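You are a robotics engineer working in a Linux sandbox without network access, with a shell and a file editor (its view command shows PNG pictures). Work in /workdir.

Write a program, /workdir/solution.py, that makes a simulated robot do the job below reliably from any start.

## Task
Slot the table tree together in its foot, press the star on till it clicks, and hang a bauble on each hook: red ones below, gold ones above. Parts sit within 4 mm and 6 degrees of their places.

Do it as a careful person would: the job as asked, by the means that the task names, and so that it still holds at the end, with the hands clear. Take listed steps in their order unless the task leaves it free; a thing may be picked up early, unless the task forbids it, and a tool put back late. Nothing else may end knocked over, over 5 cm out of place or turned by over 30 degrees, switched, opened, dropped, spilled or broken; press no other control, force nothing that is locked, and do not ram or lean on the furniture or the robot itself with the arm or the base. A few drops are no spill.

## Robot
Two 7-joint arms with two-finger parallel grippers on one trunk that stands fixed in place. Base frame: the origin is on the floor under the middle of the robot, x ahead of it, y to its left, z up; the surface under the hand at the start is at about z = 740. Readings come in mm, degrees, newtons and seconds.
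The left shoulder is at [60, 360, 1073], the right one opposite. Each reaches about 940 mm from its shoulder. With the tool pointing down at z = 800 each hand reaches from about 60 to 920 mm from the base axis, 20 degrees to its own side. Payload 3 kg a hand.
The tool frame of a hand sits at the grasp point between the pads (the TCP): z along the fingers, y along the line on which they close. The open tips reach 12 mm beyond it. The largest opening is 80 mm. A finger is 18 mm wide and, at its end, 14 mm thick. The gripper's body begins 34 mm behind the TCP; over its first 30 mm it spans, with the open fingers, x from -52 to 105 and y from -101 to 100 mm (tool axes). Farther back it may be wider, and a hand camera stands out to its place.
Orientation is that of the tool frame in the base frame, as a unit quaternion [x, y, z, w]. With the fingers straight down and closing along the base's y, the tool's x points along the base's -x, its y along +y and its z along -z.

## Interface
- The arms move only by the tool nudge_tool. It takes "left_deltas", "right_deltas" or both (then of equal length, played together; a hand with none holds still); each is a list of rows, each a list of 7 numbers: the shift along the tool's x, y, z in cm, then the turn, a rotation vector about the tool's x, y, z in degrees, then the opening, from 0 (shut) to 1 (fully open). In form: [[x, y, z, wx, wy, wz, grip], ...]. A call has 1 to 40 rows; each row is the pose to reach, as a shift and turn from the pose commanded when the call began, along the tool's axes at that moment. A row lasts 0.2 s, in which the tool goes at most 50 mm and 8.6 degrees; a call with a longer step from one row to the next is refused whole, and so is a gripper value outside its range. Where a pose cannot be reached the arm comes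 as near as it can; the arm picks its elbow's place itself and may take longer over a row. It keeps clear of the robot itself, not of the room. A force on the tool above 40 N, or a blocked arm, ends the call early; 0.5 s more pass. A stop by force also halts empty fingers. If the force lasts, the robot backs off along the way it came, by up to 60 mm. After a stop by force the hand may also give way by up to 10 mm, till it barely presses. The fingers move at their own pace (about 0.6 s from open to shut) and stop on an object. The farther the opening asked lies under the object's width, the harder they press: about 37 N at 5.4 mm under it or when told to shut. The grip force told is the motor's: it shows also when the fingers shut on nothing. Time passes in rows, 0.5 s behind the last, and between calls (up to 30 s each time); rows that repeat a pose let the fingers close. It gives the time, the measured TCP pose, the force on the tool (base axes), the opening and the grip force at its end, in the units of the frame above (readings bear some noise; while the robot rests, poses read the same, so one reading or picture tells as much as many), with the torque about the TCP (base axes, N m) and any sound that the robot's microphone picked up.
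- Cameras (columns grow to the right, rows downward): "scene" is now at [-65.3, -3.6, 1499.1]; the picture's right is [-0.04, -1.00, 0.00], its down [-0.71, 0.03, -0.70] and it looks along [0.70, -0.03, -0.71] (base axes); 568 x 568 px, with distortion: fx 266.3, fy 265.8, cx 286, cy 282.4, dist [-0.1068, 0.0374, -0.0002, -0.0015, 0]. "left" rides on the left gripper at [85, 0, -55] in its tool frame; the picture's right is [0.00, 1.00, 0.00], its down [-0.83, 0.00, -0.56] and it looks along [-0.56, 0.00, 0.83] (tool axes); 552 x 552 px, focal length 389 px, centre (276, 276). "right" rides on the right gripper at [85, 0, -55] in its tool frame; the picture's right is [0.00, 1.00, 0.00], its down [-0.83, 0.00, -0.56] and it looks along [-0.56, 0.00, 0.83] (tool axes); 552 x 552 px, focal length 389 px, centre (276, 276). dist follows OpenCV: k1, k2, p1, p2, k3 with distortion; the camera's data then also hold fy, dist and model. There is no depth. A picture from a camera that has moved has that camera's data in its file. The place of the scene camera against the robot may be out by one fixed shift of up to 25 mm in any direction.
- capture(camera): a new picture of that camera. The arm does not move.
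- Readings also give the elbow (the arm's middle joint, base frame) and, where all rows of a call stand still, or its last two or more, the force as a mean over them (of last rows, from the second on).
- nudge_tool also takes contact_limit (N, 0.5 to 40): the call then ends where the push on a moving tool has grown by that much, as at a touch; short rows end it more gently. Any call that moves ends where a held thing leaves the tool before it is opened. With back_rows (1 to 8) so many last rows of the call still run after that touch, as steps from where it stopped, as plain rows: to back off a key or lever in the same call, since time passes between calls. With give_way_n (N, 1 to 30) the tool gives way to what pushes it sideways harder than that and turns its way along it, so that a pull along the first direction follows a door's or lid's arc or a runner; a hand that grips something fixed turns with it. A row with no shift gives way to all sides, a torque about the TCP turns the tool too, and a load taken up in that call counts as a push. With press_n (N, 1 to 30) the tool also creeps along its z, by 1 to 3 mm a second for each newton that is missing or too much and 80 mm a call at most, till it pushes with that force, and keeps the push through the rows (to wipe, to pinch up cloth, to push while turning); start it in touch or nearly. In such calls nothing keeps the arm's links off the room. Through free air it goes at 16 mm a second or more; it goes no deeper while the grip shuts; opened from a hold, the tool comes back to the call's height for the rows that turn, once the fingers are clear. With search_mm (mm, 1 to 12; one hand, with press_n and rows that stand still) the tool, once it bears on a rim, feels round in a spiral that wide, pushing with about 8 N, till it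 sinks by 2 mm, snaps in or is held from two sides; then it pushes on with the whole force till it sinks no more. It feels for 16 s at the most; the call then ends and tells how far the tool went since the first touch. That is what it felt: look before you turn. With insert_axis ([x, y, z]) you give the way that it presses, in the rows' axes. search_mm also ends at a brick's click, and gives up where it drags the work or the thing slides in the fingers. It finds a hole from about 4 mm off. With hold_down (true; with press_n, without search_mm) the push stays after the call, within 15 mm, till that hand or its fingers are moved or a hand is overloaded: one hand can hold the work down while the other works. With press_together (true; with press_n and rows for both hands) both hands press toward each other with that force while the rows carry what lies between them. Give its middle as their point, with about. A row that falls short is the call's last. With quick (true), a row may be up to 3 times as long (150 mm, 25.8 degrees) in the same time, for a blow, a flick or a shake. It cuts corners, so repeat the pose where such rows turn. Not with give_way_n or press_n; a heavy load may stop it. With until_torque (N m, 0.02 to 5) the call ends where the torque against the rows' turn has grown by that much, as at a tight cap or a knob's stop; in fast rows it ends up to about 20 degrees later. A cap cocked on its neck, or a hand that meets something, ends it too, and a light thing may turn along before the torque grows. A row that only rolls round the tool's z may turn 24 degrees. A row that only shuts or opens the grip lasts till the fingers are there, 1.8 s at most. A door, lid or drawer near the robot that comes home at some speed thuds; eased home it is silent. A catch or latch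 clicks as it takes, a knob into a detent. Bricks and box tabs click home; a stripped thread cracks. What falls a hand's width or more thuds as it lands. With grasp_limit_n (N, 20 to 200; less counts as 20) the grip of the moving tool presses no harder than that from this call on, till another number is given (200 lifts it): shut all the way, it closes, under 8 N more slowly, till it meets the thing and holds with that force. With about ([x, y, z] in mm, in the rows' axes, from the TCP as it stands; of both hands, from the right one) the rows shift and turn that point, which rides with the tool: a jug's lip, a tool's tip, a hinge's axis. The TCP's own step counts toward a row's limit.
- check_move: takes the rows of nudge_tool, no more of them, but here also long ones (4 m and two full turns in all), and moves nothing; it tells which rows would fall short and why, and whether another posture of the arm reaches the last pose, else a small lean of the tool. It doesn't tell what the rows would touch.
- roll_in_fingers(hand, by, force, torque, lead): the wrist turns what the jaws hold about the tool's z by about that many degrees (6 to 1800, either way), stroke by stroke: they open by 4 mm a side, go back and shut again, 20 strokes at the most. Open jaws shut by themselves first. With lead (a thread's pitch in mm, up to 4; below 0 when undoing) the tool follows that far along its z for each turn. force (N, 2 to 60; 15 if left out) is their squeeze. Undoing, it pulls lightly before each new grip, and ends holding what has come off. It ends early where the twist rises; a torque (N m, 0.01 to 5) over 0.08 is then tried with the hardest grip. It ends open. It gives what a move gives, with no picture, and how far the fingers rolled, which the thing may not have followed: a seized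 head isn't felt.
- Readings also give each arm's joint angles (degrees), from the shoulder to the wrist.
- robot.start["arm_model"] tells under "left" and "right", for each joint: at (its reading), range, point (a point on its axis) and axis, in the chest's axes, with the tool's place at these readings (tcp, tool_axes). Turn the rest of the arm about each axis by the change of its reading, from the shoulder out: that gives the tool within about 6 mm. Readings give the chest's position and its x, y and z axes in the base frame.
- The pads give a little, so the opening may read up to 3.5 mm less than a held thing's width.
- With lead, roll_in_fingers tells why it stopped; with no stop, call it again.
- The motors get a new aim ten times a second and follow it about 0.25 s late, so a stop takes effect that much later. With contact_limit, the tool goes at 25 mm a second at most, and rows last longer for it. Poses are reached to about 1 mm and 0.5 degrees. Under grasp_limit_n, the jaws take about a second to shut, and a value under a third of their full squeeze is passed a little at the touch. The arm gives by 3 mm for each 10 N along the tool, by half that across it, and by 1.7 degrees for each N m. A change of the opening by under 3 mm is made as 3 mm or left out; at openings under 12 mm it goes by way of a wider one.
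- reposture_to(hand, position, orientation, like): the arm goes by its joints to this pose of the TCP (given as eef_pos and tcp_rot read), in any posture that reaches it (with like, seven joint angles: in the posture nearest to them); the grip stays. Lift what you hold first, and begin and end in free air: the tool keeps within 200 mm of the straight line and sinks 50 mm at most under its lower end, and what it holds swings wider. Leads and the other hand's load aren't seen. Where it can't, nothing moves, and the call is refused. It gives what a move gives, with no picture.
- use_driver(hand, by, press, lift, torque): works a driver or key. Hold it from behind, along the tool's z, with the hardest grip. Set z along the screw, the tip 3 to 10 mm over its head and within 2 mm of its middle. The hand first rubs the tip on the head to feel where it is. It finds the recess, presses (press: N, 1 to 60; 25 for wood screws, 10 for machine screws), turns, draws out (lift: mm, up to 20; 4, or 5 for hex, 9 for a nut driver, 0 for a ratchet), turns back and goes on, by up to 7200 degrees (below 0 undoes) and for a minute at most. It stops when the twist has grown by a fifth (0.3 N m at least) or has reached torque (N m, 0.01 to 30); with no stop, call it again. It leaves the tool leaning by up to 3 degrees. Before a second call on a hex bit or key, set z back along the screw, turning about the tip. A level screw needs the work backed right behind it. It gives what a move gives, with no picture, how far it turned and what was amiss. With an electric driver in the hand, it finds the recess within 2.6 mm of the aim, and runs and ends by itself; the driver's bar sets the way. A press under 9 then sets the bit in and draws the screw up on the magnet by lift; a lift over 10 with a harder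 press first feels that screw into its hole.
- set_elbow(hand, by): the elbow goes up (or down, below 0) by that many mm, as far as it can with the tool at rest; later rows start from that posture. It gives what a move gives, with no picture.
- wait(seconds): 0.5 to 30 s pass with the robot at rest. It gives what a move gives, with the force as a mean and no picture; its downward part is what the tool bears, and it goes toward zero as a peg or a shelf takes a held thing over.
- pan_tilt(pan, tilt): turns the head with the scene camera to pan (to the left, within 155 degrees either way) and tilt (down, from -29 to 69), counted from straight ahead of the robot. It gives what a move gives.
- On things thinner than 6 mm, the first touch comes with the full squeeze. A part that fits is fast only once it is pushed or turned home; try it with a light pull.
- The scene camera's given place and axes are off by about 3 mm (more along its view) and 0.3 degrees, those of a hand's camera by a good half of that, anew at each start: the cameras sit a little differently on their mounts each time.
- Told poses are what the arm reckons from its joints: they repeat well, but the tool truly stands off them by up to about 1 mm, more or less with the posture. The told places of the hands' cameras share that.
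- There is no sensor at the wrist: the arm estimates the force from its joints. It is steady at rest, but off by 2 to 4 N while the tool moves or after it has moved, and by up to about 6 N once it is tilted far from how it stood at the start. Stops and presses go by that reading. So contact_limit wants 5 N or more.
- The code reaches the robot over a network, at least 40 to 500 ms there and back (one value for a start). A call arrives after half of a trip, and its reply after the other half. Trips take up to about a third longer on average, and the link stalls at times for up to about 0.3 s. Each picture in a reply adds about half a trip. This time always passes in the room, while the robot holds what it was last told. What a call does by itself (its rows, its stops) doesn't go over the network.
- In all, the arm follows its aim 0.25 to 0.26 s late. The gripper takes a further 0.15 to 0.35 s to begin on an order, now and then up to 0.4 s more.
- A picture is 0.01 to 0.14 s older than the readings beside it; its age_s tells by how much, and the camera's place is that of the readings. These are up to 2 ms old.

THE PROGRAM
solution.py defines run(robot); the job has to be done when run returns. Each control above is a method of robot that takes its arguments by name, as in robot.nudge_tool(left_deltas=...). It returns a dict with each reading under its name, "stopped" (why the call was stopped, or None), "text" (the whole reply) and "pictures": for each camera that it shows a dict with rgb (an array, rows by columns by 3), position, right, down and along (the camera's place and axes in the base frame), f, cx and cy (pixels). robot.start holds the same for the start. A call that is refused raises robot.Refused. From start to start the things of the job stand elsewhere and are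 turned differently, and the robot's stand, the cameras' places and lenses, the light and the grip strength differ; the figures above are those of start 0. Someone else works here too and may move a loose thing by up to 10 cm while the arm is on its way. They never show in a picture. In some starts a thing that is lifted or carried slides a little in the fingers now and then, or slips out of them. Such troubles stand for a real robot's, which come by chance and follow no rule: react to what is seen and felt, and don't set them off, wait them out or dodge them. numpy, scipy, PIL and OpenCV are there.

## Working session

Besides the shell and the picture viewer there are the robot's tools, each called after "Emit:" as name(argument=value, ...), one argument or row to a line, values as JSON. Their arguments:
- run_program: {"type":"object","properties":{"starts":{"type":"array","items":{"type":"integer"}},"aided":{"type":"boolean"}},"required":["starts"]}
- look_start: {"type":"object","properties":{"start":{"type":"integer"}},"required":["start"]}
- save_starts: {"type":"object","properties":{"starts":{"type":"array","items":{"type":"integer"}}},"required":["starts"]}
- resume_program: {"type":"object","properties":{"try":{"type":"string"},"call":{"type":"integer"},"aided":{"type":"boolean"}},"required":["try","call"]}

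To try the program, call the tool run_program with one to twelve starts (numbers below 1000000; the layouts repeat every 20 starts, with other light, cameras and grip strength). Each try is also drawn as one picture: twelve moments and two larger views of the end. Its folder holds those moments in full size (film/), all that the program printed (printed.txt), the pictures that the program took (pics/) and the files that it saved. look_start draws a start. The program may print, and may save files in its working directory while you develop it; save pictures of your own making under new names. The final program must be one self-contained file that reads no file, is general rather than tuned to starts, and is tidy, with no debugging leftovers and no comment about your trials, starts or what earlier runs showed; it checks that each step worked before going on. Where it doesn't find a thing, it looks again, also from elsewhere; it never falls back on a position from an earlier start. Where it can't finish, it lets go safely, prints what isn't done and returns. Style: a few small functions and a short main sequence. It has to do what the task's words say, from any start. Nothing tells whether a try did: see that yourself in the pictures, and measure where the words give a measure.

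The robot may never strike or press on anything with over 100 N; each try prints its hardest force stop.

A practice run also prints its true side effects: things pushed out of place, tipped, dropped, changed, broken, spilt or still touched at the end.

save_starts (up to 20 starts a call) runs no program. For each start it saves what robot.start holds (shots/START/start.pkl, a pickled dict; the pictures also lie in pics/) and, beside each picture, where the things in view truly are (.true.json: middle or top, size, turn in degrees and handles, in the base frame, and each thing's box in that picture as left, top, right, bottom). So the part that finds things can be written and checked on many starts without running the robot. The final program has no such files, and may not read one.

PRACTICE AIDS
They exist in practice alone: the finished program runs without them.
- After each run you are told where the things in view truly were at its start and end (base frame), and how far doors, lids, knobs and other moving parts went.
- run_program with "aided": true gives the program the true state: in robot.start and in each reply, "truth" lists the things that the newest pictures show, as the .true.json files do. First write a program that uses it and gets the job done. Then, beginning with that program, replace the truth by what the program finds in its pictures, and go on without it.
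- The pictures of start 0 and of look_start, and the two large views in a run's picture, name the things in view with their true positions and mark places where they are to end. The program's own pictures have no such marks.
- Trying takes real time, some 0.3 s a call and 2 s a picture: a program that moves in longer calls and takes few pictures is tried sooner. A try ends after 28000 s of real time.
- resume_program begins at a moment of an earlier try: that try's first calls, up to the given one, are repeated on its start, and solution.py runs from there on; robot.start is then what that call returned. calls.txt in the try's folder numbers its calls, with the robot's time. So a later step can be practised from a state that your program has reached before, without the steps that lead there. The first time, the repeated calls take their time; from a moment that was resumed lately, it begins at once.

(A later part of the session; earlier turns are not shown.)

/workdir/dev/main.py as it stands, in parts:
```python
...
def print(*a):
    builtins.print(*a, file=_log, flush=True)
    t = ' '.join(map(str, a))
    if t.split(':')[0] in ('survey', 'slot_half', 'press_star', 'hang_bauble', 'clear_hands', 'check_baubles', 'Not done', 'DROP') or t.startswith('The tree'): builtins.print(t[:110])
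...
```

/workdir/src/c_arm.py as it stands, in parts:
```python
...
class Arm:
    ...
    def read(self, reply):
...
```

```bash
cd /workdir && L=runs/049_start31/log.txt; sed -n '/#30 /,/#47 /p' $L | grep -v capture | cut -c1-230; echo ...; sed -n '/#66 /,/#106 /p' $L | grep -v capture | cut -c1-230
```

```text
  #32 t=450.6 r 13  p=[459.4, -255.8, 958.7] F=[-0.6, -0.7, 1.0] w=80.2 q=[20, -14, -6, 154, 1, 37, -37] 
  spot_baubles r[ 445. -176.  766.]y-132t1 r[528. -88. 766.]y45t1 r[ 530. -174.  766.]y-135t2 g[ 489. -217.  766.]y49t0 g[ 572. -130.  766.]y-134t2 g[ 486. -132.  767.]y46t1
  #37 t=461.0 r 35  p=[558.0, -171.8, 828.6] F=[-0.9, -0.5, 0.9] w=61.9 q=[33, 23, -12, 129, 12, 32, -195] 
  fit3 take gold n=1 share=0.34 [ 555.7 -198.7  758.2] yaw -7.8 tilt [-86.5  -0. ]
  #39 t=462.2 r 3  p=[554.8, -171.5, 803.6] F=[-0.8, 0.8, 1.6] w=61.9 q=[23, 25, -2, 129, 4, 29, -209] 
  #40 t=464.4 r 8 {'contact_limit': 10} p=[554.7, -173.0, 770.1] F=[-1.6, -1.5, 5.1] w=61.9 q=[13, 30, 7, 128, -7, 25, -201] 
  #41 GRIP right w=44.8 t=466.1 p=[554.6, -172.6, 769.9]
  #41 t=466.1 r 4  p=[554.6, -172.6, 769.9] F=[-0.8, -0.9, 4.2] w=44.8 q=[13, 30, 7, 128, -7, 26, -201] 
  #42 t=467.7 r 5  p=[554.4, -173.1, 829.0] F=[0.0, -0.2, -0.5] w=44.8 q=[7, 22, 13, 129, -8, 32, -200] 
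  #43 check right hand would fall short: row 13, 14, 15, 16, 17, 18, 19, 20 (row 13: joint 7 at its end (1 is at the shoulder); short by 5.0 mm and 121.0 degrees; another posture of the arm reaches the last pose)
  #44 check right hand would fall short: row 30, 31, 32, 33, 34 (row 30: joint 2, 7 at its end (1 is at the shoulder); short by 2.0 mm and 109.0 degrees; another posture of the arm reaches the last pose)
  #45 t=471.6 r 16  p=[488.5, -19.1, 1080.5] F=[-1.6, -2.1, 0.9] w=44.8 q=[13, 1, 25, 115, 1, 66, -188] 
  #48 reposture right 478.8 [13.1, -0.3, 25.2, 117.5, 0.2, 62.8, 18.1] None
  #49 t=483.8 r 22  p=[595.2, 77.2, 797.1] F=[-2.1, -0.3, 0.1] w=44.8 q=[34, 45, 6, 95, -19, 38, 90] 
  #50 t=488.5 r 21 {'contact_limit': 6} p=[594.0, 78.9, 756.7] F=[-0.9, -0.7, 1.7] w=44.8 q=[35, 50, 5, 93, -20, 35, 91] 
  #51 t=490.3 r 4  p=[594.0, 79.0, 756.7] F=[-0.2, 0.0, 0.4] w=60.8 q=[35, 50, 5, 93, -20, 35, 91] 
  #52 t=491.4 r 3  p=[588.2, 81.1, 801.9] F=[-1.3, -0.4, -0.9] w=60.8 q=[35, 44, 6, 96, -19, 38, 90] 
  #54 t=496.4 r 22  p=[556.8, 77.1, 854.7] F=[-1.5, -1.2, -0.1] w=79.8 q=[28, 35, 15, 104, -16, 40, 40] 
  #57 t=502.1 r 25  p=[577.8, 51.4, 855.5] F=[-1.7, -1.1, 1.1] w=79.8 q=[17, 36, 23, 104, -18, 40, -19] 
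  fit4 find_star gold n=2 share=0.61 [621.2  83.2 746.7] yaw 90.0 tilt [-93.1  -3.6]
  #60 t=507.1 r 21  p=[421.9, -160.5, 959.9] F=[-0.6, -0.5, 0.9] w=79.8 q=[6, -15, 24, 153, 7, 38, 31] 
  #63 t=510.4 r 13  p=[460.7, -256.3, 958.5] F=[-0.8, -0.6, 1.4] w=79.8 q=[12, -14, 2, 154, 4, 37, -39] 
  spot_baubles r[ 518. -202.  768.]y-125t107 r[ 445. -176.  765.]y48t1 r[527. -88. 765.]y46t0 g[ 571. -130.  766.]y47t1 g[ 486. -132.  765.]y47t1 g[ 489. -216.  765.]y-136t3
  #66 check right hand would fall short: row 14, 15, 16, 17, 18, 19, 20, 21, 22 (row 14: the arm would meet the other arm; short by 18.0 mm and 5.0 degrees; another posture of the arm reaches the last pose)
  #67 check right hand would fall short: row 14, 15, 16, 17, 18, 19, 20, 21, 22 (row 14: the arm would meet the other arm; short by 7.0 mm and 2.0 degrees; another posture of the arm reaches the last pose)
  #68 check right hand would fall short: row 17, 18, 19, 20, 21, 22, 23, 24, 25 (row 17: the arm would meet the other arm; short by 24.0 mm and 8.0 degrees; another posture of the arm reaches the last pose)
  #69 check right hand would fall short: row 17, 18, 19, 20, 21, 22, 23, 24, 25 (row 17: the arm would meet the other arm; short by 7.0 mm and 2.0 degrees; another posture of the arm reaches the last pose)
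  #70 check right hand would fall short: row 17, 18, 19, 20, 21, 22, 23, 24, 25 (row 17: the arm would meet the other arm; short by 17.0 mm and 5.0 degrees; another posture of the arm reaches the last pose)
  #71 check right hand would fall short: row 16, 17, 18, 19, 20, 21, 22, 23, 24, 25 (row 16: the arm would meet the other arm; short by 15.0 mm and 4.0 degrees; another posture of the arm reaches the last pose)
  #75 t=518.8 r 23  p=[581.2, 79.5, 814.5] F=[-1.9, -0.6, -0.4] w=61.6 q=[28, 43, 12, 95, -5, 42, 22] 
  fit5 take gold n=1 share=0.60 [621.2  83.2 746.8] yaw 90.0 tilt [-93.1  -3.6]
  #77 t=520.2 r 3  p=[579.0, 82.8, 790.5] F=[-1.5, -1.1, -0.2] w=61.6 q=[32, 45, 8, 96, -2, 38, 39] 
  #78 t=522.5 r 9 {'contact_limit': 10} p=[578.6, 83.0, 756.4] F=[-1.9, -1.5, 3.3] w=61.9 q=[33, 49, 8, 94, -2, 35, 40] 
  #79 GRIP right w=44.5 t=524.1 p=[578.2, 83.1, 755.7]
  #79 t=524.1 r 4  p=[578.2, 83.1, 755.7] F=[-1.5, -1.6, 2.3] w=44.5 q=[33, 49, 8, 94, -2, 35, 40] 
  #80 t=525.6 r 5  p=[577.9, 82.4, 815.0] F=[-1.1, 0.7, -0.2] w=44.5 q=[32, 42, 8, 97, -1, 40, 39] 
  #82 t=528.2 r 10  p=[578.4, 84.3, 797.3] F=[-1.1, -0.2, 0.5] w=44.5 q=[35, 46, 6, 93, -5, 44, 43] 
  #83 t=533.0 r 21 {'contact_limit': 6} p=[578.0, 84.5, 756.6] F=[-0.5, -1.1, 1.4] w=44.5 q=[36, 50, 6, 91, -5, 41, 43] 
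  #84 t=534.7 r 4  p=[578.0, 84.5, 756.7] F=[-0.3, -1.1, 1.4] w=60.4 q=[36, 50, 6, 91, -5, 41, 43] 
  #85 t=536.0 r 4  p=[578.8, 84.5, 801.7] F=[-1.6, -0.1, -0.7] w=60.4 q=[35, 45, 6, 93, -5, 44, 43] 
  #87 t=540.1 r 17  p=[556.7, 76.6, 855.3] F=[-0.9, -0.4, 0.7] w=80.2 q=[35, 34, 7, 104, -9, 39, 36] 
  #90 t=545.8 r 25  p=[577.8, 51.3, 855.3] F=[-1.5, -1.5, 0.8] w=80.2 q=[25, 35, 14, 104, -9, 39, -24] 
  fit6 find_star gold n=2 share=0.60 [620.3  84.4 746.6] yaw 90.3 tilt [-93.2   0.8]
  #93 t=550.7 r 21  p=[423.3, -161.0, 960.2] F=[-0.3, -0.6, 0.6] w=80.2 q=[16, -14, 14, 153, 2, 38, 34] 
  #96 t=554.0 r 13  p=[460.2, -255.2, 958.1] F=[-1.1, 0.1, -0.1] w=80.2 q=[21, -14, -8, 154, 1, 37, -37] 
  spot_baubles r[ 518. -202.  768.]y-125t107 r[ 445. -175.  766.]y-133t1 r[527. -88. 766.]y46t0 g[ 486. -131.  766.]y-134t1 g[ 571. -129.  765.]y-133t1 g[ 489. -216.  766.]y-136t3
  #100 check right hand would fall short: row 19, 20, 21, 22, 23, 24, 25 (row 19: the arm would meet the other arm; short by 16.0 mm and 0.0 degrees; another posture of the arm reaches the last pose)
  #102 t=559.6 r 10  p=[489.9, -19.7, 1079.8] F=[-0.2, -1.4, 0.2] w=61.9 q=[26, 0, 12, 118, 0, 63, 18] 
  #105 reposture right 562.3 [26.5, -0.3, 11.8, 117.6, 0.0, 62.7, 18.3] None
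  #106 t=567.6 r 30  p=[531.2, 100.4, 1006.0] F=[0.1, -0.5, -0.8] w=61.9 q=[40, 20, 15, 108, -66, 58, -67] 
  #107 t=568.4 r 7  p=[531.3, 100.0, 1005.6] F=[0.3, -0.7, -0.4] w=61.9 q=[40, 20, 15, 108, -66, 58, -67] 
press_star: the right hand fell short by 211 mm, 0 degrees
  #109 t=571.3 r 4  p=[531.3, 100.1, 1005.6] F=[0.2, -0.7, -0.4] w=61.9 q=[40, 20, 15, 108, -66, 58, -67] 
  #110 t=572.0 r 2  p=[529.4, 100.4, 1007.7] F=[0.5, -0.7, -0.5] w=61.9 q=[40, 20, 16, 108, -65, 59, -67] 
  #112 t=577.8 r 26  p=[370.0, -309.4, 1050.0] F=[-1.3, -0.2, -0.1] w=61.9 q=[3, -50, 7, 167, 5, 53, 6] 
  #114 t=580.6 r 11  p=[490.0, -19.4, 1079.3] F=[-0.9, -1.2, 0.4] w=61.9 q=[13, 0, 26, 117, 0, 63, 18] 
  #117 reposture right 583.1 [12.6, -0.1, 25.7, 117.1, 0.2, 63.3, 18.2] None
  #119 t=586.0 r 11  p=[369.1, -309.5, 1047.7] F=[-0.7, 0.0, 0.8] w=61.9 q=[6, -50, 4, 167, 2, 52, 8] 
  #121 t=589.2 r 11  p=[610.9, -136.6, 1018.5] F=[-0.7, -0.7, 0.5] w=80.2 q=[27, 5, -6, 126, 22, 35, -54] 
  #124 t=592.3 r 12  p=[547.9, 1.4, 1018.8] F=[-1.6, -2.0, 0.0] w=80.2 q=[41, 7, -3, 122, -22, 37, 57] 
  fit_halves 0.84 four [726.9  -4.9 745. ] yaw -158.0 tilt [ 0.  -0.1] two [727.3  -4.8 745.1] yaw 112.0 tilt [-0.1  0. ]
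  #127 t=595.5 r 12  p=[540.7, -206.7, 893.5] F=[-1.6, -0.7, 1.2] w=80.2 q=[29, 8, -11, 139, -1, 29, 31] 
  #130 t=599.6 r 17  p=[549.0, -237.8, 894.5] F=[-1.2, -1.4, 0.2] w=80.2 q=[33, 9, -19, 139, 10, 30, -38] 
  fit7 find_star gold n=2 share=0.00 [ 574.1 -213.7  756. ] yaw -133.0 tilt [0. 0.]
  #133 t=603.2 r 14  p=[692.1, -4.3, 1085.1] F=[-0.1, -1.3, -0.6] w=80.2 q=[41, 32, -16, 73, 7, 73, 26] 
  #136 t=606.1 r 11  p=[699.4, -25.2, 1086.8] F=[-0.4, 0.2, 0.2] w=80.2 q=[32, 30, -6, 75, 5, 72, -31] 
  fit8 find_star gold n=2 share=0.02 [726.1  -1.3 948.1] yaw -11.9 tilt [-0. -0.]
  #139 t=609.5 r 13  p=[463.7, -245.5, 988.7] F=[-0.8, -1.2, -0.7] w=80.2 q=[30, -16, -14, 149, -5, 46, 4] 
  spot_baubles r[ 521. -201.  763.]y38t103 r[ 446. -174.  760.]y48t1 r[528. -88. 764.]y-135t0 g[ 486. -131.  764.]y50t0 g[ 489. -216.  763.]y167t43 g[ 571. -129.  765.]y-135t1
  #142 t=613.8 r 10  p=[557.0, -65.9, 1079.3] F=[-1.6, -1.0, 0.0] w=80.2 q=[36, 4, -6, 112, 0, 63, 0] 
  spot_baubles g[ 572. -130.  760.]y-40t124
  spot_anyhow 0.54 [614.7  77.1 764.5] yaw -98.2 tilt [111.5   0.2]
  #145 t=618.3 r 10  p=[549.8, 66.5, 872.5] F=[-2.1, -0.2, -0.2] w=80.2 q=[45, 30, -4, 108, 0, 39, 30] 
  #148 t=622.4 r 17  p=[570.8, 42.8, 872.7] F=[-1.6, -1.2, -1.4] w=80.2 q=[36, 31, 2, 107, 1, 39, -30] 
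  spot_baubles 
  spot_baubles 
  spot_anyhow 0.50 [620.4  84.8 746.5] yaw 90.8 tilt [-92.8   0. ]
  #151 t=630.4 r 17  p=[423.0, -161.5, 959.3] F=[-2.1, -1.2, 0.1] w=80.2 q=[30, -14, -1, 154, -4, 38, 38] 
  #154 t=633.7 r 13  p=[460.2, -255.2, 958.6] F=[-0.9, -0.6, -0.8] w=80.2 q=[34, -15, -21, 154, -5, 38, -32] 
  spot_baubles r[ 518. -202.  767.]y52t106 r[ 445. -175.  765.]y-131t1 r[528. -88. 765.]y-134t0 g[ 487. -131.  765.]y-133t0 g[ 571. -129.  765.]y46t0 g[ 489. -216.  765.]y-133t1
  #159 t=642.0 r 25  p=[531.2, 98.6, 793.4] F=[-0.6, -1.1, -0.2] w=61.9 q=[55, 42, -4, 104, -74, 44, -47] 
  fit9 take gold n=1 share=0.41 [620.6  84.7 746.6] yaw 90.8 tilt [-92.8   0. ]
  #161 t=643.4 r 4  p=[573.6, 84.6, 788.8] F=[-1.3, -0.7, -0.3] w=61.9 q=[51, 43, -9, 104, -96, 26, -46] 
  #162 t=645.8 r 9 {'contact_limit': 10} p=[574.3, 83.8, 755.0] F=[-0.5, -0.7, 2.1] w=61.9 q=[51, 48, -9, 101, -100, 26, -41] 
  #163 GRIP right w=44.5 t=647.7 p=[573.3, 83.9, 754.9]
  #163 t=647.7 r 4  p=[573.3, 83.9, 754.9] F=[-0.1, -0.3, 2.4] w=44.5 q=[51, 48, -9, 101, -101, 26, -41] 
  #164 t=649.0 r 5  p=[574.1, 83.4, 797.7] F=[-1.1, -0.4, -0.8] w=0.0 q=[51, 42, -9, 105, -97, 26, -46] stopped in row 4 (right hand): the held thing left the tool; the commanded pose is now the measured one
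press_star: stopped in row 4 (right hand): the held thing left the tool; the commanded pose is now the measured one
  #166 t=652.3 r 4  p=[574.1, 83.7, 798.1] F=[-0.7, -0.2, -0.9] w=33.8 q=[51, 42, -9, 105, -97, 26, -46] 
  #167 t=653.5 r 3  p=[551.5, 83.4, 817.9] F=[-1.0, -1.8, 0.3] w=33.8 q=[53, 37, -9, 110, -96, 28, -46] 
  #168 check right hand would fall short: row 32 (row 32: the arm would meet the robot's body; short by 11.0 mm and 235.0 degrees; another posture of the arm reaches the last pose)
  #169 t=660.8 r 28  p=[370.1, -309.4, 1050.7] F=[-0.3, -0.6, -1.2] w=33.8 q=[-24, -51, 12, 170, -120, -22, -62] 
  #170 check right hand would fall short: row 8, 9, 10, 11, 12, 13, 14, 15, 16, 17, 18, 19, 20, 21, 22, 23, 24, 25, 26, 27, 28 (row 8: joint 5, 6 at its end (1 is at the shoulder); short by 11.0 mm and 4.0 degrees
  #171 t=664.6 r 16  p=[490.4, -20.5, 1080.1] F=[-1.5, -1.3, -1.1] w=33.8 q=[-61, -47, 84, 111, -145, -33, 17] 
  #174 reposture right 671.0 [11.9, -0.4, 26.3, 117.7, 0.4, 62.5, 18.1] None
  #176 t=673.9 r 11  p=[369.2, -309.7, 1051.2] F=[-0.9, -0.8, 0.3] w=33.8 q=[7, -50, 4, 167, 1, 53, 9] 
  #178 t=677.4 r 11  p=[612.0, -137.2, 1018.6] F=[-1.2, -0.2, -0.1] w=79.8 q=[27, 5, -7, 126, 23, 35, -55] 
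  #181 t=680.2 r 11  p=[547.0, 1.7, 1019.8] F=[-0.3, -1.9, 0.4] w=79.8 q=[42, 7, -3, 123, -22, 36, 56] 
  fit_halves 0.84 four [727.2  -4.8 745.1] yaw -158.0 tilt [ 0. -0.] two [727.5  -4.8 745.1] yaw 112.0 tilt [-0.1  0. ]
  #184 t=683.5 r 12  p=[540.8, -207.1, 894.6] F=[-0.7, -1.0, -0.3] w=79.8 q=[29, 8, -11, 139, -1, 29, 31] 
  #187 t=687.6 r 17  p=[549.1, -238.2, 893.2] F=[-0.4, -0.5, -0.3] w=79.8 q=[35, 9, -20, 139, 10, 30, -38] 
  fit10 find_star gold n=2 share=0.00 [ 574.1 -213.7  756. ] yaw -133.0 tilt [0. 0.]
  #190 t=691.2 r 14  p=[692.0, -4.4, 1087.1] F=[-1.7, -0.4, 0.0] w=79.8 q=[40, 32, -14, 73, 6, 73, 26] 
  #193 t=694.1 r 11  p=[699.3, -25.1, 1086.2] F=[-0.7, 0.0, 0.6] w=79.8 q=[33, 30, -7, 75, 6, 72, -31] 
  fit11 find_star gold n=2 share=0.03 [726.1  -1.  948. ] yaw -11.9 tilt [-0. -0.]
  #196 t=697.5 r 13  p=[463.2, -245.6, 990.0] F=[-1.5, -1.4, 0.2] w=79.8 q=[28, -16, -12, 149, -5, 46, 3] 
  spot_baubles r[ 520. -200.  763.]y44t102 r[ 446. -174.  761.]y48t0 r[528. -88. 764.]y-134t0 g[ 486. -131.  764.]y47t1 g[ 490. -216.  761.]y56t122 g[ 571. -129.  764.]y111t93
  #199 t=701.2 r 9  p=[558.2, -67.2, 1079.5] F=[-1.6, -1.9, 0.3] w=79.8 q=[34, 4, -4, 112, 0, 63, 0] 
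  spot_baubles g[ 572. -130.  762.]y-71t21
  spot_anyhow 0.55 [610.8  77.1 765.2] yaw -96.7 tilt [112.1   0.2]
  #202 t=705.6 r 10  p=[545.6, 66.5, 872.4] F=[-0.5, -0.3, 1.1] w=79.8 q=[45, 30, -3, 108, 0, 39, 30] 
  #205 t=709.7 r 17  p=[567.2, 41.2, 873.1] F=[-1.4, -0.9, 0.6] w=79.8 q=[36, 30, 2, 108, 1, 39, -31] 
  spot_baubles 
  spot_baubles 
  spot_anyhow 0.53 [616.1  85.5 747. ] yaw -87.3 tilt [93.2 -0. ]
  #208 t=717.7 r 17  p=[421.8, -160.8, 959.3] F=[-1.0, -1.0, 0.3] w=79.8 q=[30, -14, -1, 154, -4, 38, 38] 
  #211 t=721.0 r 13  p=[460.6, -255.5, 958.9] F=[-0.2, -0.8, 0.4] w=79.8 q=[36, -15, -23, 154, -6, 38, -31] 
  spot_baubles r[ 518. -202.  768.]y-126t107 r[ 445. -175.  765.]y49t1 r[528. -88. 765.]y46t1 g[ 486. -131.  765.]y43t1 g[ 571. -129.  765.]y47t0 g[ 489. -216.  765.]y-133t2
  #216 t=729.4 r 26  p=[527.6, 96.3, 794.0] F=[-0.7, -1.7, 0.0] w=61.9 q=[55, 42, -4, 106, -77, 43, -46] 
  fit12 take gold n=1 share=0.31 [616.2  85.4 747. ] yaw 92.7 tilt [-93.2   0. ]
  #218 t=731.0 r 4  p=[570.0, 84.1, 789.4] F=[-1.9, -1.1, 0.4] w=61.9 q=[51, 42, -9, 105, -101, 25, -43] 
  #219 t=733.3 r 9 {'contact_limit': 10} p=[569.2, 82.7, 754.9] F=[-1.9, -3.5, 3.2] w=61.9 q=[51, 47, -9, 102, -104, 26, -39] 
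  #220 GRIP right w=44.5 t=735.0 p=[569.3, 83.0, 754.9]
  #220 t=735.0 r 4  p=[569.3, 83.0, 754.9] F=[-1.2, -2.7, 2.5] w=44.5 q=[51, 47, -9, 102, -103, 26, -40] 
  #221 t=736.6 r 5  p=[568.8, 82.4, 813.2] F=[-1.1, -0.6, -0.7] w=44.5 q=[50, 39, -9, 107, -98, 26, -46] 
  #223 t=742.4 r 26  p=[581.3, 75.3, 827.8] F=[-3.2, -1.2, -0.4] w=44.5 q=[8, 47, 28, 118, -19, -20, -19] 
  #224 t=747.2 r 21 {'contact_limit': 6} p=[581.8, 74.9, 787.6] F=[-3.3, -1.5, 3.7] w=44.5 q=[10, 53, 26, 115, -19, -23, -20] 
  #225 t=749.3 r 4  p=[581.8, 74.7, 787.6] F=[-2.0, -0.7, -0.3] w=60.4 q=[10, 53, 26, 115, -19, -23, -20] 
  #226 t=750.5 r 3  p=[565.7, 46.5, 817.1] F=[-1.7, 0.1, -1.0] w=60.4 q=[5, 46, 28, 124, -21, -24, -19] 
  #228 t=755.9 r 24  p=[553.1, 76.1, 879.6] F=[-0.8, -1.9, 0.6] w=80.2 q=[11, 37, 35, 104, -31, 45, 49] 
  #231 t=760.0 r 17  p=[573.8, 51.8, 878.8] F=[-0.9, -0.7, 0.4] w=80.2 q=[1, 40, 42, 103, -34, 46, -10] 
  fit13 find_star gold n=2 share=0.60 [585.9  83.1 740.1] yaw -27.5 tilt [0.9 0.6]
  #234 t=764.2 r 17  p=[421.8, -160.8, 959.8] F=[-0.7, -0.5, 0.5] w=80.2 q=[-19, -22, 51, 153, 23, 40, 19] 
  #237 t=767.5 r 13  p=[460.1, -255.5, 958.1] F=[-2.2, -1.9, 0.6] w=80.2 q=[-10, -15, 25, 153, 14, 38, -46] 
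  spot_baubles r[ 518. -202.  768.]y-128t106 r[ 445. -176.  765.]y-133t1 r[527. -88. 765.]y46t0 g[ 571. -129.  765.]y46t1 g[ 486. -132.  765.]y-131t1 g[ 489. -216.  765.]y-135t2 g[591.  95. 761.]y-40t112
  #240 t=774.5 r 18  p=[566.4, 84.0, 832.7] F=[-0.2, -0.1, 0.2] w=32.3 q=[13, 42, 32, 104, -61, 39, 92] 
< truncated lines 137-446 >
...-1.1, -1.2, -0.1] w=80.2 q=[91, -62, -77, 148, -64, 68, 9] stops so far: 1, the hardest at 40 N
  spot_baubles r[ 445. -175.  765.]y165t54 g[ 571. -129.  765.]y47t0
  #642 t=1315.0 r 11  p=[421.7, -180.1, 861.2] F=[-1.5, -1.5, -1.0] w=80.2 q=[112, -46, -95, 151, -73, 50, 79] stops so far: 1, the hardest at 40 N
  #645 t=1318.0 r 11  p=[430.8, -200.3, 861.8] F=[-1.8, 0.2, 0.0] w=80.2 q=[106, -55, -94, 151, -76, 55, 20] stops so far: 1, the hardest at 40 N
  spot_baubles r[ 446. -175.  765.]y-16t54 g[ 572. -129.  765.]y47t1
  #650 t=1323.8 r 20  p=[439.5, -184.1, 828.4] F=[-1.9, -0.3, -0.7] w=42.2 q=[112, -57, -104, 149, -87, 47, 22] stops so far: 1, the hardest at 40 N
  fit57 take red n=1 share=0.68 [ 445.4 -175.3  764.5] yaw -16.1 tilt [52.6 10.4]
  #652 t=1325.0 r 3  p=[444.7, -176.8, 803.8] F=[-1.8, -1.7, -0.2] w=42.2 q=[116, -61, -109, 146, -87, 46, 1] stops so far: 1, the hardest at 40 N
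  #653 t=1327.2 r 8 {'contact_limit': 10} p=[445.6, -176.3, 769.7] F=[-1.4, -2.0, 1.8] w=42.2 q=[119, -64, -114, 144, -93, 44, 3] stops so far: 1, the hardest at 40 N
  #654 GRIP right w=24.3 t=1329.1 p=[445.5, -176.1, 769.8]
  #654 t=1329.1 r 4  p=[445.5, -176.1, 769.8] F=[-0.9, -1.6, 0.6] w=24.3 q=[119, -64, -114, 144, -93, 44, 3] stops so far: 1, the hardest at 40 N
  #655 t=1330.7 r 5  p=[445.2, -176.5, 829.1] F=[-1.6, -0.2, -1.3] w=24.3 q=[113, -60, -104, 147, -83, 47, -1] stops so far: 1, the hardest at 40 N
  #657 t=1334.1 r 14  p=[446.3, -171.9, 812.0] F=[-0.5, -0.9, 0.6] w=24.3 q=[154, -49, -115, 128, -70, 88, -5] stops so far: 1, the hardest at 40 N
  #658 t=1338.8 r 21 {'contact_limit': 6} p=[445.7, -172.2, 771.0] F=[2.4, -0.7, 3.0] w=24.3 q=[156, -56, -118, 127, -76, 89, -2] stops so far: 1, the hardest at 40 N
  #659 t=1340.4 r 4  p=[445.5, -172.0, 770.9] F=[0.2, -0.8, 4.1] w=40.3 q=[156, -56, -118, 126, -75, 90, -2] stops so far: 1, the hardest at 40 N
  #660 t=1341.5 r 3  p=[445.6, -143.8, 804.7] F=[-0.4, -1.8, -0.4] w=40.3 q=[157, -54, -114, 124, -71, 92, -2] stops so far: 1, the hardest at 40 N
  #662 t=1346.7 r 23  p=[421.9, -161.2, 959.7] F=[-0.9, -0.8, -0.1] w=80.2 q=[100, -42, -72, 150, -53, 57, 74] stops so far: 1, the hardest at 40 N
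  #665 t=1350.0 r 13  p=[459.9, -255.6, 958.3] F=[-1.0, -1.9, -0.6] w=80.2 q=[92, -64, -77, 148, -66, 71, 11] stops so far: 1, the hardest at 40 N
  spot_baubles r[ 437. -175.  765.]y177t19 g[ 563. -129.  765.]y47t0
  #668 t=1353.6 r 10  p=[416.9, -176.0, 864.8] F=[-1.0, -1.5, 1.2] w=80.2 q=[111, -51, -93, 151, -75, 54, 80] stops so far: 1, the hardest at 40 N
  #671 t=1356.5 r 11  p=[426.5, -194.9, 865.9] F=[-0.9, -0.6, 0.0] w=80.2 q=[106, -59, -93, 151, -78, 58, 20] stops so far: 1, the hardest at 40 N
  spot_baubles r[ 437. -175.  765.]y177t19 g[ 564. -129.  765.]y47t1
  #674 t=1360.0 r 10  p=[420.9, -192.7, 847.0] F=[-1.0, -0.8, -1.1] w=33.8 q=[101, -61, -101, 158, -112, 44, 77] stops so far: 1, the hardest at 40 N
  fit58 take red n=1 share=0.90 [ 437.5 -175.2  765.2] yaw -3.0 tilt [ 8.3 17.3]
  #676 t=1361.3 r 3  p=[442.0, -179.5, 827.9] F=[-2.0, -0.4, -0.6] w=33.8 q=[110, -64, -102, 154, -116, 55, 103] stops so far: 1, the hardest at 40 N
  #677 t=1363.6 r 9 {'contact_limit': 10} p=[441.6, -179.4, 792.5] F=[-1.7, -1.6, 0.8] w=33.8 q=[114, -66, -109, 152, -122, 55, 106] stops so far: 1, the hardest at 40 N
  #678 GRIP right w=18.6 t=1365.4 p=[441.6, -179.4, 792.5]
  #678 t=1365.4 r 4  p=[441.6, -179.4, 792.5] F=[-1.5, -1.8, 0.2] w=18.6 q=[114, -66, -109, 152, -122, 55, 105] stops so far: 1, the hardest at 40 N
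  #679 t=1366.9 r 5  p=[441.9, -180.0, 852.4] F=[-1.1, -1.1, -1.8] w=18.6 q=[107, -62, -98, 155, -111, 55, 100] stops so far: 1, the hardest at 40 N
  #681 t=1369.3 r 9  p=[614.7, -54.0, 887.7] F=[-2.0, -1.3, -0.9] w=18.6 q=[136, -67, -105, 123, -121, 47, 76] stops so far: 1, the hardest at 40 N
  fit59 sight_hook red n=1 share=0.45 [618.6 -52.8 860.2] yaw 22.2 tilt [ 1.7 -0.9]
inhand [ 0.  -0.1  0.3] yaw -0.0 tilt [ 1.8 -0.7]
  fit60 sight_hook green n=1 share=0.94 [727.1  -6.8 744.7] yaw 112.6 tilt [-0.1  0. ]
across [-0.3 -0.7 -0.3] yaw 0.0 tilt [-0.  0.] 0.944
  #683 t=1371.6 r 8  p=[635.0, -43.9, 818.9] F=[-1.7, -1.5, 0.6] w=18.6 q=[143, -74, -112, 115, -127, 46, 75] stops so far: 1, the hardest at 40 N
  #684 t=1373.4 r 6  p=[652.2, -37.0, 818.9] F=[-1.6, -2.1, -1.6] w=18.6 q=[145, -75, -112, 112, -126, 46, 74] stops so far: 1, the hardest at 40 N
  #685 t=1374.9 r 5  p=[651.9, -36.9, 812.4] F=[-0.5, -1.8, -0.6] w=18.6 q=[145, -75, -113, 111, -127, 46, 75] stops so far: 1, the hardest at 40 N
  #686 t=1376.7 r 4  p=[651.9, -36.9, 812.5] F=[-0.4, -1.9, -0.5] w=31.5 q=[145, -75, -113, 111, -127, 46, 75] stops so far: 1, the hardest at 40 N
  #687 t=1378.4 r 6  p=[587.4, -64.0, 842.7] F=[-0.7, -1.3, -1.8] w=31.5 q=[136, -69, -109, 127, -128, 49, 80] stops so far: 1, the hardest at 40 N
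  fit61 hangs red n=1 share=0.79 [657.3 -36.3 783.2] yaw 22.7 tilt [-0.1  0.1]
hung near red [ 1.5 -0.1 -1.5] yaw -0.0 tilt [-0. -0.] 0.7948717948717948
== hang_bauble ['near', 'gold'] call 688 t 1378.4
  #690 t=1381.8 r 13  p=[608.7, -137.4, 1018.8] F=[-1.2, -1.1, -0.6] w=79.4 q=[120, -70, -84, 121, -71, 64, 3] stops so far: 1, the hardest at 40 N
  #693 t=1384.8 r 12  p=[548.1, -0.8, 1018.5] F=[-1.0, -1.2, -1.4] w=79.4 q=[143, -47, -91, 118, -73, 67, 84] stops so far: 1, the hardest at 40 N
  fit_halves 0.79 four [726.1  -6.9 744.8] yaw -157.2 tilt [-0.  -0.1] two [726.2  -6.7 744.9] yaw 112.8 tilt [-0. -0.]
  fit62 hangs gold n=1 share=0.00 [668.7 -31.1 844.5] yaw 22.8 tilt [0.  0.1]
hung near gold [0. 0. 0.] yaw 0.0 tilt [-0.  0.] 0.0
  #697 t=1387.8 r 10  p=[422.1, -161.1, 959.1] F=[-1.3, -1.5, 1.0] w=79.4 q=[107, -59, -76, 148, -65, 70, 81] stops so far: 1, the hardest at 40 N
  #700 t=1391.1 r 13  p=[459.7, -255.9, 959.6] F=[-2.0, -1.0, 0.0] w=79.4 q=[96, -78, -77, 147, -74, 83, 14] stops so far: 1, the hardest at 40 N
  spot_baubles g[ 563. -129.  765.]y47t1
  #703 t=1394.5 r 11  p=[541.7, -127.6, 865.7] F=[-2.0, -0.2, 0.2] w=79.4 q=[129, -72, -97, 126, -83, 73, 77] stops so far: 1, the hardest at 40 N
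  #706 t=1397.4 r 11  p=[549.5, -146.4, 865.9] F=[-0.8, -1.2, 0.4] w=79.4 q=[125, -76, -96, 126, -83, 74, 18] stops so far: 1, the hardest at 40 N
  spot_baubles g[ 564. -130.  765.]y-135t0
  #709 t=1400.7 r 10  p=[525.9, -148.7, 839.4] F=[-2.0, -1.7, -0.4] w=33.4 q=[112, -82, -106, 144, -136, 53, 68] stops so far: 1, the hardest at 40 N
  fit63 take gold n=1 share=0.69 [ 563.8 -129.7  765.4] yaw 45.4 tilt [-0.3  0.2]
  #711 t=1402.1 r 4  p=[560.9, -131.4, 827.7] F=[-1.5, -0.7, -0.2] w=33.4 q=[117, -81, -111, 132, -125, 34, 42] stops so far: 1, the hardest at 40 N
  #712 t=1404.3 r 8 {'contact_limit': 10} p=[561.0, -132.4, 793.3] F=[-2.7, -1.7, 0.1] w=33.4 q=[119, -84, -114, 130, -130, 34, 43] stops so far: 1, the hardest at 40 N
  #713 GRIP right w=18.6 t=1406.2 p=[561.0, -132.4, 793.3]
  #713 t=1406.2 r 4  p=[561.0, -132.4, 793.3] F=[-2.5, -2.0, 0.1] w=18.6 q=[119, -84, -114, 130, -130, 34, 43] stops so far: 1, the hardest at 40 N
  #714 t=1407.8 r 5  p=[561.0, -133.2, 853.1] F=[-2.0, -1.4, -2.2] w=18.6 q=[116, -79, -108, 134, -121, 35, 41] stops so far: 1, the hardest at 40 N
  #716 t=1409.8 r 7  p=[615.0, -54.2, 888.5] F=[-1.2, -1.6, -1.1] w=18.6 q=[133, -80, -100, 124, -126, 56, 70] stops so far: 1, the hardest at 40 N
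  fit64 sight_hook gold n=1 share=0.48 [619.  -52.6 860.5] yaw 22.8 tilt [ 2.5 -0.5]
inhand [ 0.3 -0.5  0.1] yaw -0.0 tilt [ 2.2 -0.4]
  fit65 sight_hook green n=1 share=0.92 [727.3  -7.  744.8] yaw 112.8 tilt [-0. -0.]
across [-0.7 -0.9 -0. ] yaw -0.0 tilt [0. 0.] 0.9166666666666666
  #718 t=1411.2 r 4  p=[647.5, -38.3, 877.9] F=[-2.0, -2.0, -0.4] w=18.6 q=[139, -80, -101, 117, -125, 56, 67] stops so far: 1, the hardest at 40 N
  #719 t=1413.0 r 6  p=[665.2, -31.5, 879.2] F=[-1.6, -1.5, -1.4] w=18.6 q=[141, -81, -102, 113, -124, 56, 65] stops so far: 1, the hardest at 40 N
  #720 t=1414.5 r 5  p=[663.9, -31.6, 873.3] F=[-1.0, -0.8, -0.3] w=18.6 q=[141, -81, -102, 113, -124, 56, 65] stops so far: 1, the hardest at 40 N
  #721 t=1416.3 r 4  p=[663.9, -31.6, 873.3] F=[-0.9, -0.9, -0.1] w=31.5 q=[141, -81, -102, 113, -124, 56, 65] stops so far: 1, the hardest at 40 N
  #722 t=1418.0 r 6  p=[600.0, -59.3, 902.9] F=[-1.5, -1.2, -1.3] w=31.5 q=[132, -77, -98, 128, -124, 59, 70] stops so far: 1, the hardest at 40 N
  fit66 hangs gold n=1 share=0.30 [669.9 -33.3 844.8] yaw 22.8 tilt [0.  0.1]
hung near gold [ 0.3 -2.4  0.3] yaw 0.0 tilt [-0.  0.] 0.2972972972972973
hang_bauble: the bauble does not hang on its hook
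  #725 t=1421.0 r 4  p=[600.1, -59.0, 902.8] F=[-1.7, -0.9, -1.0] w=34.6 q=[132, -77, -98, 128, -124, 59, 70] stops so far: 1, the hardest at 40 N
  #726 t=1422.0 r 2  p=[582.2, -65.8, 926.3] F=[-1.9, -0.9, -0.7] w=34.6 q=[128, -75, -95, 132, -121, 60, 70] stops so far: 1, the hardest at 40 N
  #728 t=1425.2 r 13  p=[370.6, -310.8, 1049.2] F=[-1.4, -0.2, -0.8] w=34.6 q=[74, -84, -53, 161, -61, 91, 58] stops so far: 1, the hardest at 40 N
  #730 t=1428.1 r 11  p=[490.7, -20.2, 1080.2] F=[-1.4, -0.6, -0.1] w=34.6 q=[139, -54, -79, 113, -53, 85, 54] stops so far: 1, the hardest at 40 N
  #733 reposture right 1434.6 [63.1, -0.4, -24.7, 117.6, -0.1, 62.7, 18.5] None
  #735 t=1437.4 r 11  p=[370.0, -309.6, 1049.7] F=[-0.9, -1.3, -1.5] w=34.6 q=[36, -54, -26, 165, -28, 59, 32] stops so far: 1, the hardest at 40 N
  #737 t=1441.2 r 11  p=[609.0, -137.7, 1019.6] F=[-1.5, -1.1, -0.7] w=79.8 q=[86, 12, -68, 125, 38, 40, -65] stops so far: 1, the hardest at 40 N
  #740 t=1444.1 r 11  p=[546.0, -1.6, 1018.4] F=[-1.7, -1.1, 0.7] w=79.8 q=[116, 38, -83, 122, 39, 41, 15] stops so far: 1, the hardest at 40 N
  fit_halves 0.75 four [726.5  -7.  744.7] yaw -157.2 tilt [-0.  -0.1] two [726.5  -6.8 744.9] yaw 112.6 tilt [0. 0.]
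  fit67 hangs gold n=1 share=0.70 [669.2 -32.9 844.2] yaw 22.8 tilt [0.  0.1]
hung near gold [-0.5 -1.7 -0.2] yaw 0.0 tilt [ 0. -0.] 0.7027027027027027
== check_baubles [] call 742 t 1444.1
  #744 t=1447.4 r 12  p=[369.6, -309.0, 1051.7] F=[-0.3, -0.2, -0.4] w=79.8 q=[141, 69, -134, 163, 47, 72, -28] stops so far: 1, the hardest at 40 N
  #746 t=1451.5 l 16  p=[702.9, 167.5, 971.4] F=[-0.9, 0.7, -0.7] w=80.2 q=[141, -40, -121, 105, -12, 43, -64] stops so far: 1, the hardest at 40 N
  #749 t=1454.2 l 10  p=[618.9, 132.5, 973.1] F=[0.1, 2.0, 0.3] w=80.2 q=[141, -19, -120, 130, -4, 19, -32] stops so far: 1, the hardest at 40 N
  #752 t=1457.4 l 12  p=[369.9, 310.4, 1050.0] F=[0.9, 1.6, 0.3] w=80.2 q=[140, 69, -134, 163, 48, 72, -29] stops so far: 1, the hardest at 40 N
  fit68 hangs red n=1 share=0.94 [799.6  22.  783.9] yaw -157.2 tilt [-0.  -0.1]
hung far red [-2.1  1.6 -0.3] yaw 0.0 tilt [-0. -0.] 0.9375
  fit69 hangs gold n=1 share=0.93 [784.5  15.8 844.2] yaw -157.2 tilt [-0.  -0.1]
hung far gold [ 0.4  1.4 -0.1] yaw 0.0 tilt [-0. -0.] 0.9318181818181818
  fit70 hangs red n=1 share=0.91 [694.9  62.7 783.7] yaw -67.4 tilt [-0. -0.]
hung left red [ 0.2 -2.4 -0.8] yaw 0.0 tilt [0. 0.] 0.9090909090909091
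  fit71 hangs gold n=1 share=1.00 [701.2  49.1 844.7] yaw -67.4 tilt [-0. -0.]
hung left gold [ 1.1 -1.8  0.2] yaw 0.0 tilt [0. 0.] 1.0
  fit72 hangs red n=1 share=0.92 [655.4 -37.8 784.6] yaw 22.8 tilt [0.  0.1]
hung near red [-1.  -0.8  0.1] yaw 0.0 tilt [ 0. -0.] 0.9166666666666666
  fit73 hangs gold n=1 share=0.98 [669.4 -33.4 845.7] yaw 22.8 tilt [0.  0.1]
hung near gold [-0.5 -2.2  1.2] yaw 0.0 tilt [ 0. -0.] 0.9791666666666666
== clear_hands [] call 752 t 1457.4
...
  #66 check right hand would fall short: row 14, 15, 16, 17, 18, 19, 20, 21, 22 (row 14: the arm would meet the other arm; short by 18.0 mm and 5.0 degrees; another posture of the arm reaches the last pose)
  #67 check right hand would fall short: row 14, 15, 16, 17, 18, 19, 20, 21, 22 (row 14: the arm would meet the other arm; short by 7.0 mm and 2.0 degrees; another posture of the arm reaches the last pose)
  #68 check right hand would fall short: row 17, 18, 19, 20, 21, 22, 23, 24, 25 (row 17: the arm would meet the other arm; short by 24.0 mm and 8.0 degrees; another posture of the arm reaches the last pose)
  #69 check right hand would fall short: row 17, 18, 19, 20, 21, 22, 23, 24, 25 (row 17: the arm would meet the other arm; short by 7.0 mm and 2.0 degrees; another posture of the arm reaches the last pose)
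  #70 check right hand would fall short: row 17, 18, 19, 20, 21, 22, 23, 24, 25 (row 17: the arm would meet the other arm; short by 17.0 mm and 5.0 degrees; another posture of the arm reaches the last pose)
  #71 check right hand would fall short: row 16, 17, 18, 19, 20, 21, 22, 23, 24, 25 (row 16: the arm would meet the other arm; short by 15.0 mm and 4.0 degrees; another posture of the arm reaches the last pose)
  #75 t=518.8 r 23  p=[581.2, 79.5, 814.5] F=[-1.9, -0.6, -0.4] w=61.6 q=[28, 43, 12, 95, -5, 42, 22] 
  fit5 take gold n=1 share=0.60 [621.2  83.2 746.8] yaw 90.0 tilt [-93.1  -3.6]
  #77 t=520.2 r 3  p=[579.0, 82.8, 790.5] F=[-1.5, -1.1, -0.2] w=61.6 q=[32, 45, 8, 96, -2, 38, 39] 
  #78 t=522.5 r 9 {'contact_limit': 10} p=[578.6, 83.0, 756.4] F=[-1.9, -1.5, 3.3] w=61.9 q=[33, 49, 8, 94, -2, 35, 40] 
  #79 GRIP right w=44.5 t=524.1 p=[578.2, 83.1, 755.7]
  #79 t=524.1 r 4  p=[578.2, 83.1, 755.7] F=[-1.5, -1.6, 2.3] w=44.5 q=[33, 49, 8, 94, -2, 35, 40] 
  #80 t=525.6 r 5  p=[577.9, 82.4, 815.0] F=[-1.1, 0.7, -0.2] w=44.5 q=[32, 42, 8, 97, -1, 40, 39] 
  #82 t=528.2 r 10  p=[578.4, 84.3, 797.3] F=[-1.1, -0.2, 0.5] w=44.5 q=[35, 46, 6, 93, -5, 44, 43] 
  #83 t=533.0 r 21 {'contact_limit': 6} p=[578.0, 84.5, 756.6] F=[-0.5, -1.1, 1.4] w=44.5 q=[36, 50, 6, 91, -5, 41, 43] 
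  #84 t=534.7 r 4  p=[578.0, 84.5, 756.7] F=[-0.3, -1.1, 1.4] w=60.4 q=[36, 50, 6, 91, -5, 41, 43] 
  #85 t=536.0 r 4  p=[578.8, 84.5, 801.7] F=[-1.6, -0.1, -0.7] w=60.4 q=[35, 45, 6, 93, -5, 44, 43] 
  #87 t=540.1 r 17  p=[556.7, 76.6, 855.3] F=[-0.9, -0.4, 0.7] w=80.2 q=[35, 34, 7, 104, -9, 39, 36] 
  #90 t=545.8 r 25  p=[577.8, 51.3, 855.3] F=[-1.5, -1.5, 0.8] w=80.2 q=[25, 35, 14, 104, -9, 39, -24] 
  fit6 find_star gold n=2 share=0.60 [620.3  84.4 746.6] yaw 90.3 tilt [-93.2   0.8]
  #93 t=550.7 r 21  p=[423.3, -161.0, 960.2] F=[-0.3, -0.6, 0.6] w=80.2 q=[16, -14, 14, 153, 2, 38, 34] 
  #96 t=554.0 r 13  p=[460.2, -255.2, 958.1] F=[-1.1, 0.1, -0.1] w=80.2 q=[21, -14, -8, 154, 1, 37, -37] 
  spot_baubles r[ 518. -202.  768.]y-125t107 r[ 445. -175.  766.]y-133t1 r[527. -88. 766.]y46t0 g[ 486. -131.  766.]y-134t1 g[ 571. -129.  765.]y-133t1 g[ 489. -216.  766.]y-136t3
  #100 check right hand would fall short: row 19, 20, 21, 22, 23, 24, 25 (row 19: the arm would meet the other arm; short by 16.0 mm and 0.0 degrees; another posture of the arm reaches the last pose)
  #102 t=559.6 r 10  p=[489.9, -19.7, 1079.8] F=[-0.2, -1.4, 0.2] w=61.9 q=[26, 0, 12, 118, 0, 63, 18] 
  #105 reposture right 562.3 [26.5, -0.3, 11.8, 117.6, 0.0, 62.7, 18.3] None
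  #106 t=567.6 r 30  p=[531.2, 100.4, 1006.0] F=[0.1, -0.5, -0.8] w=61.9 q=[40, 20, 15, 108, -66, 58, -67] 
```

```bash
cd /workdir && python - <<'EOF'
import re,glob,numpy as np
for side in 'lr':
    out=[]
    for d in sorted(glob.glob('runs/034_*')+glob.glob('runs/038_*')):
        q=np.array([eval(m) for m in re.findall(r't=[\d.]+ '+side+r' \d+ .*? q=(\[[^\]]*\])',open(d+'/log.txt').read())])
        out.append((int(np.abs(q[:,2]).max()),int((np.abs(q[:,2])>50).mean()*100)))
    print(side,out)
import cv2
ims=[cv2.resize(cv2.imread(f'shots/{s}/pics/'+[f for f in __import__("os").listdir(f'shots/{s}/pics') if 'scene' in f and f.endswith('png')][0]),(400,400)) for s in (0,5,11)]
cv2.imwrite('pics/tmp.png',np.hstack(ims))
EOF
```

```text
l [(44, 0), (102, 13), (81, 17), (41, 0), (135, 50), (81, 20), (117, 25), (102, 2), (100, 11), (59, 1), (101, 2), (93, 2), (92, 12)]
r [(138, 86), (127, 71), (139, 80), (142, 38), (138, 58), (134, 40), (136, 77), (132, 71), (147, 79), (132, 47), (137, 77), (113, 11), (137, 66)]
```

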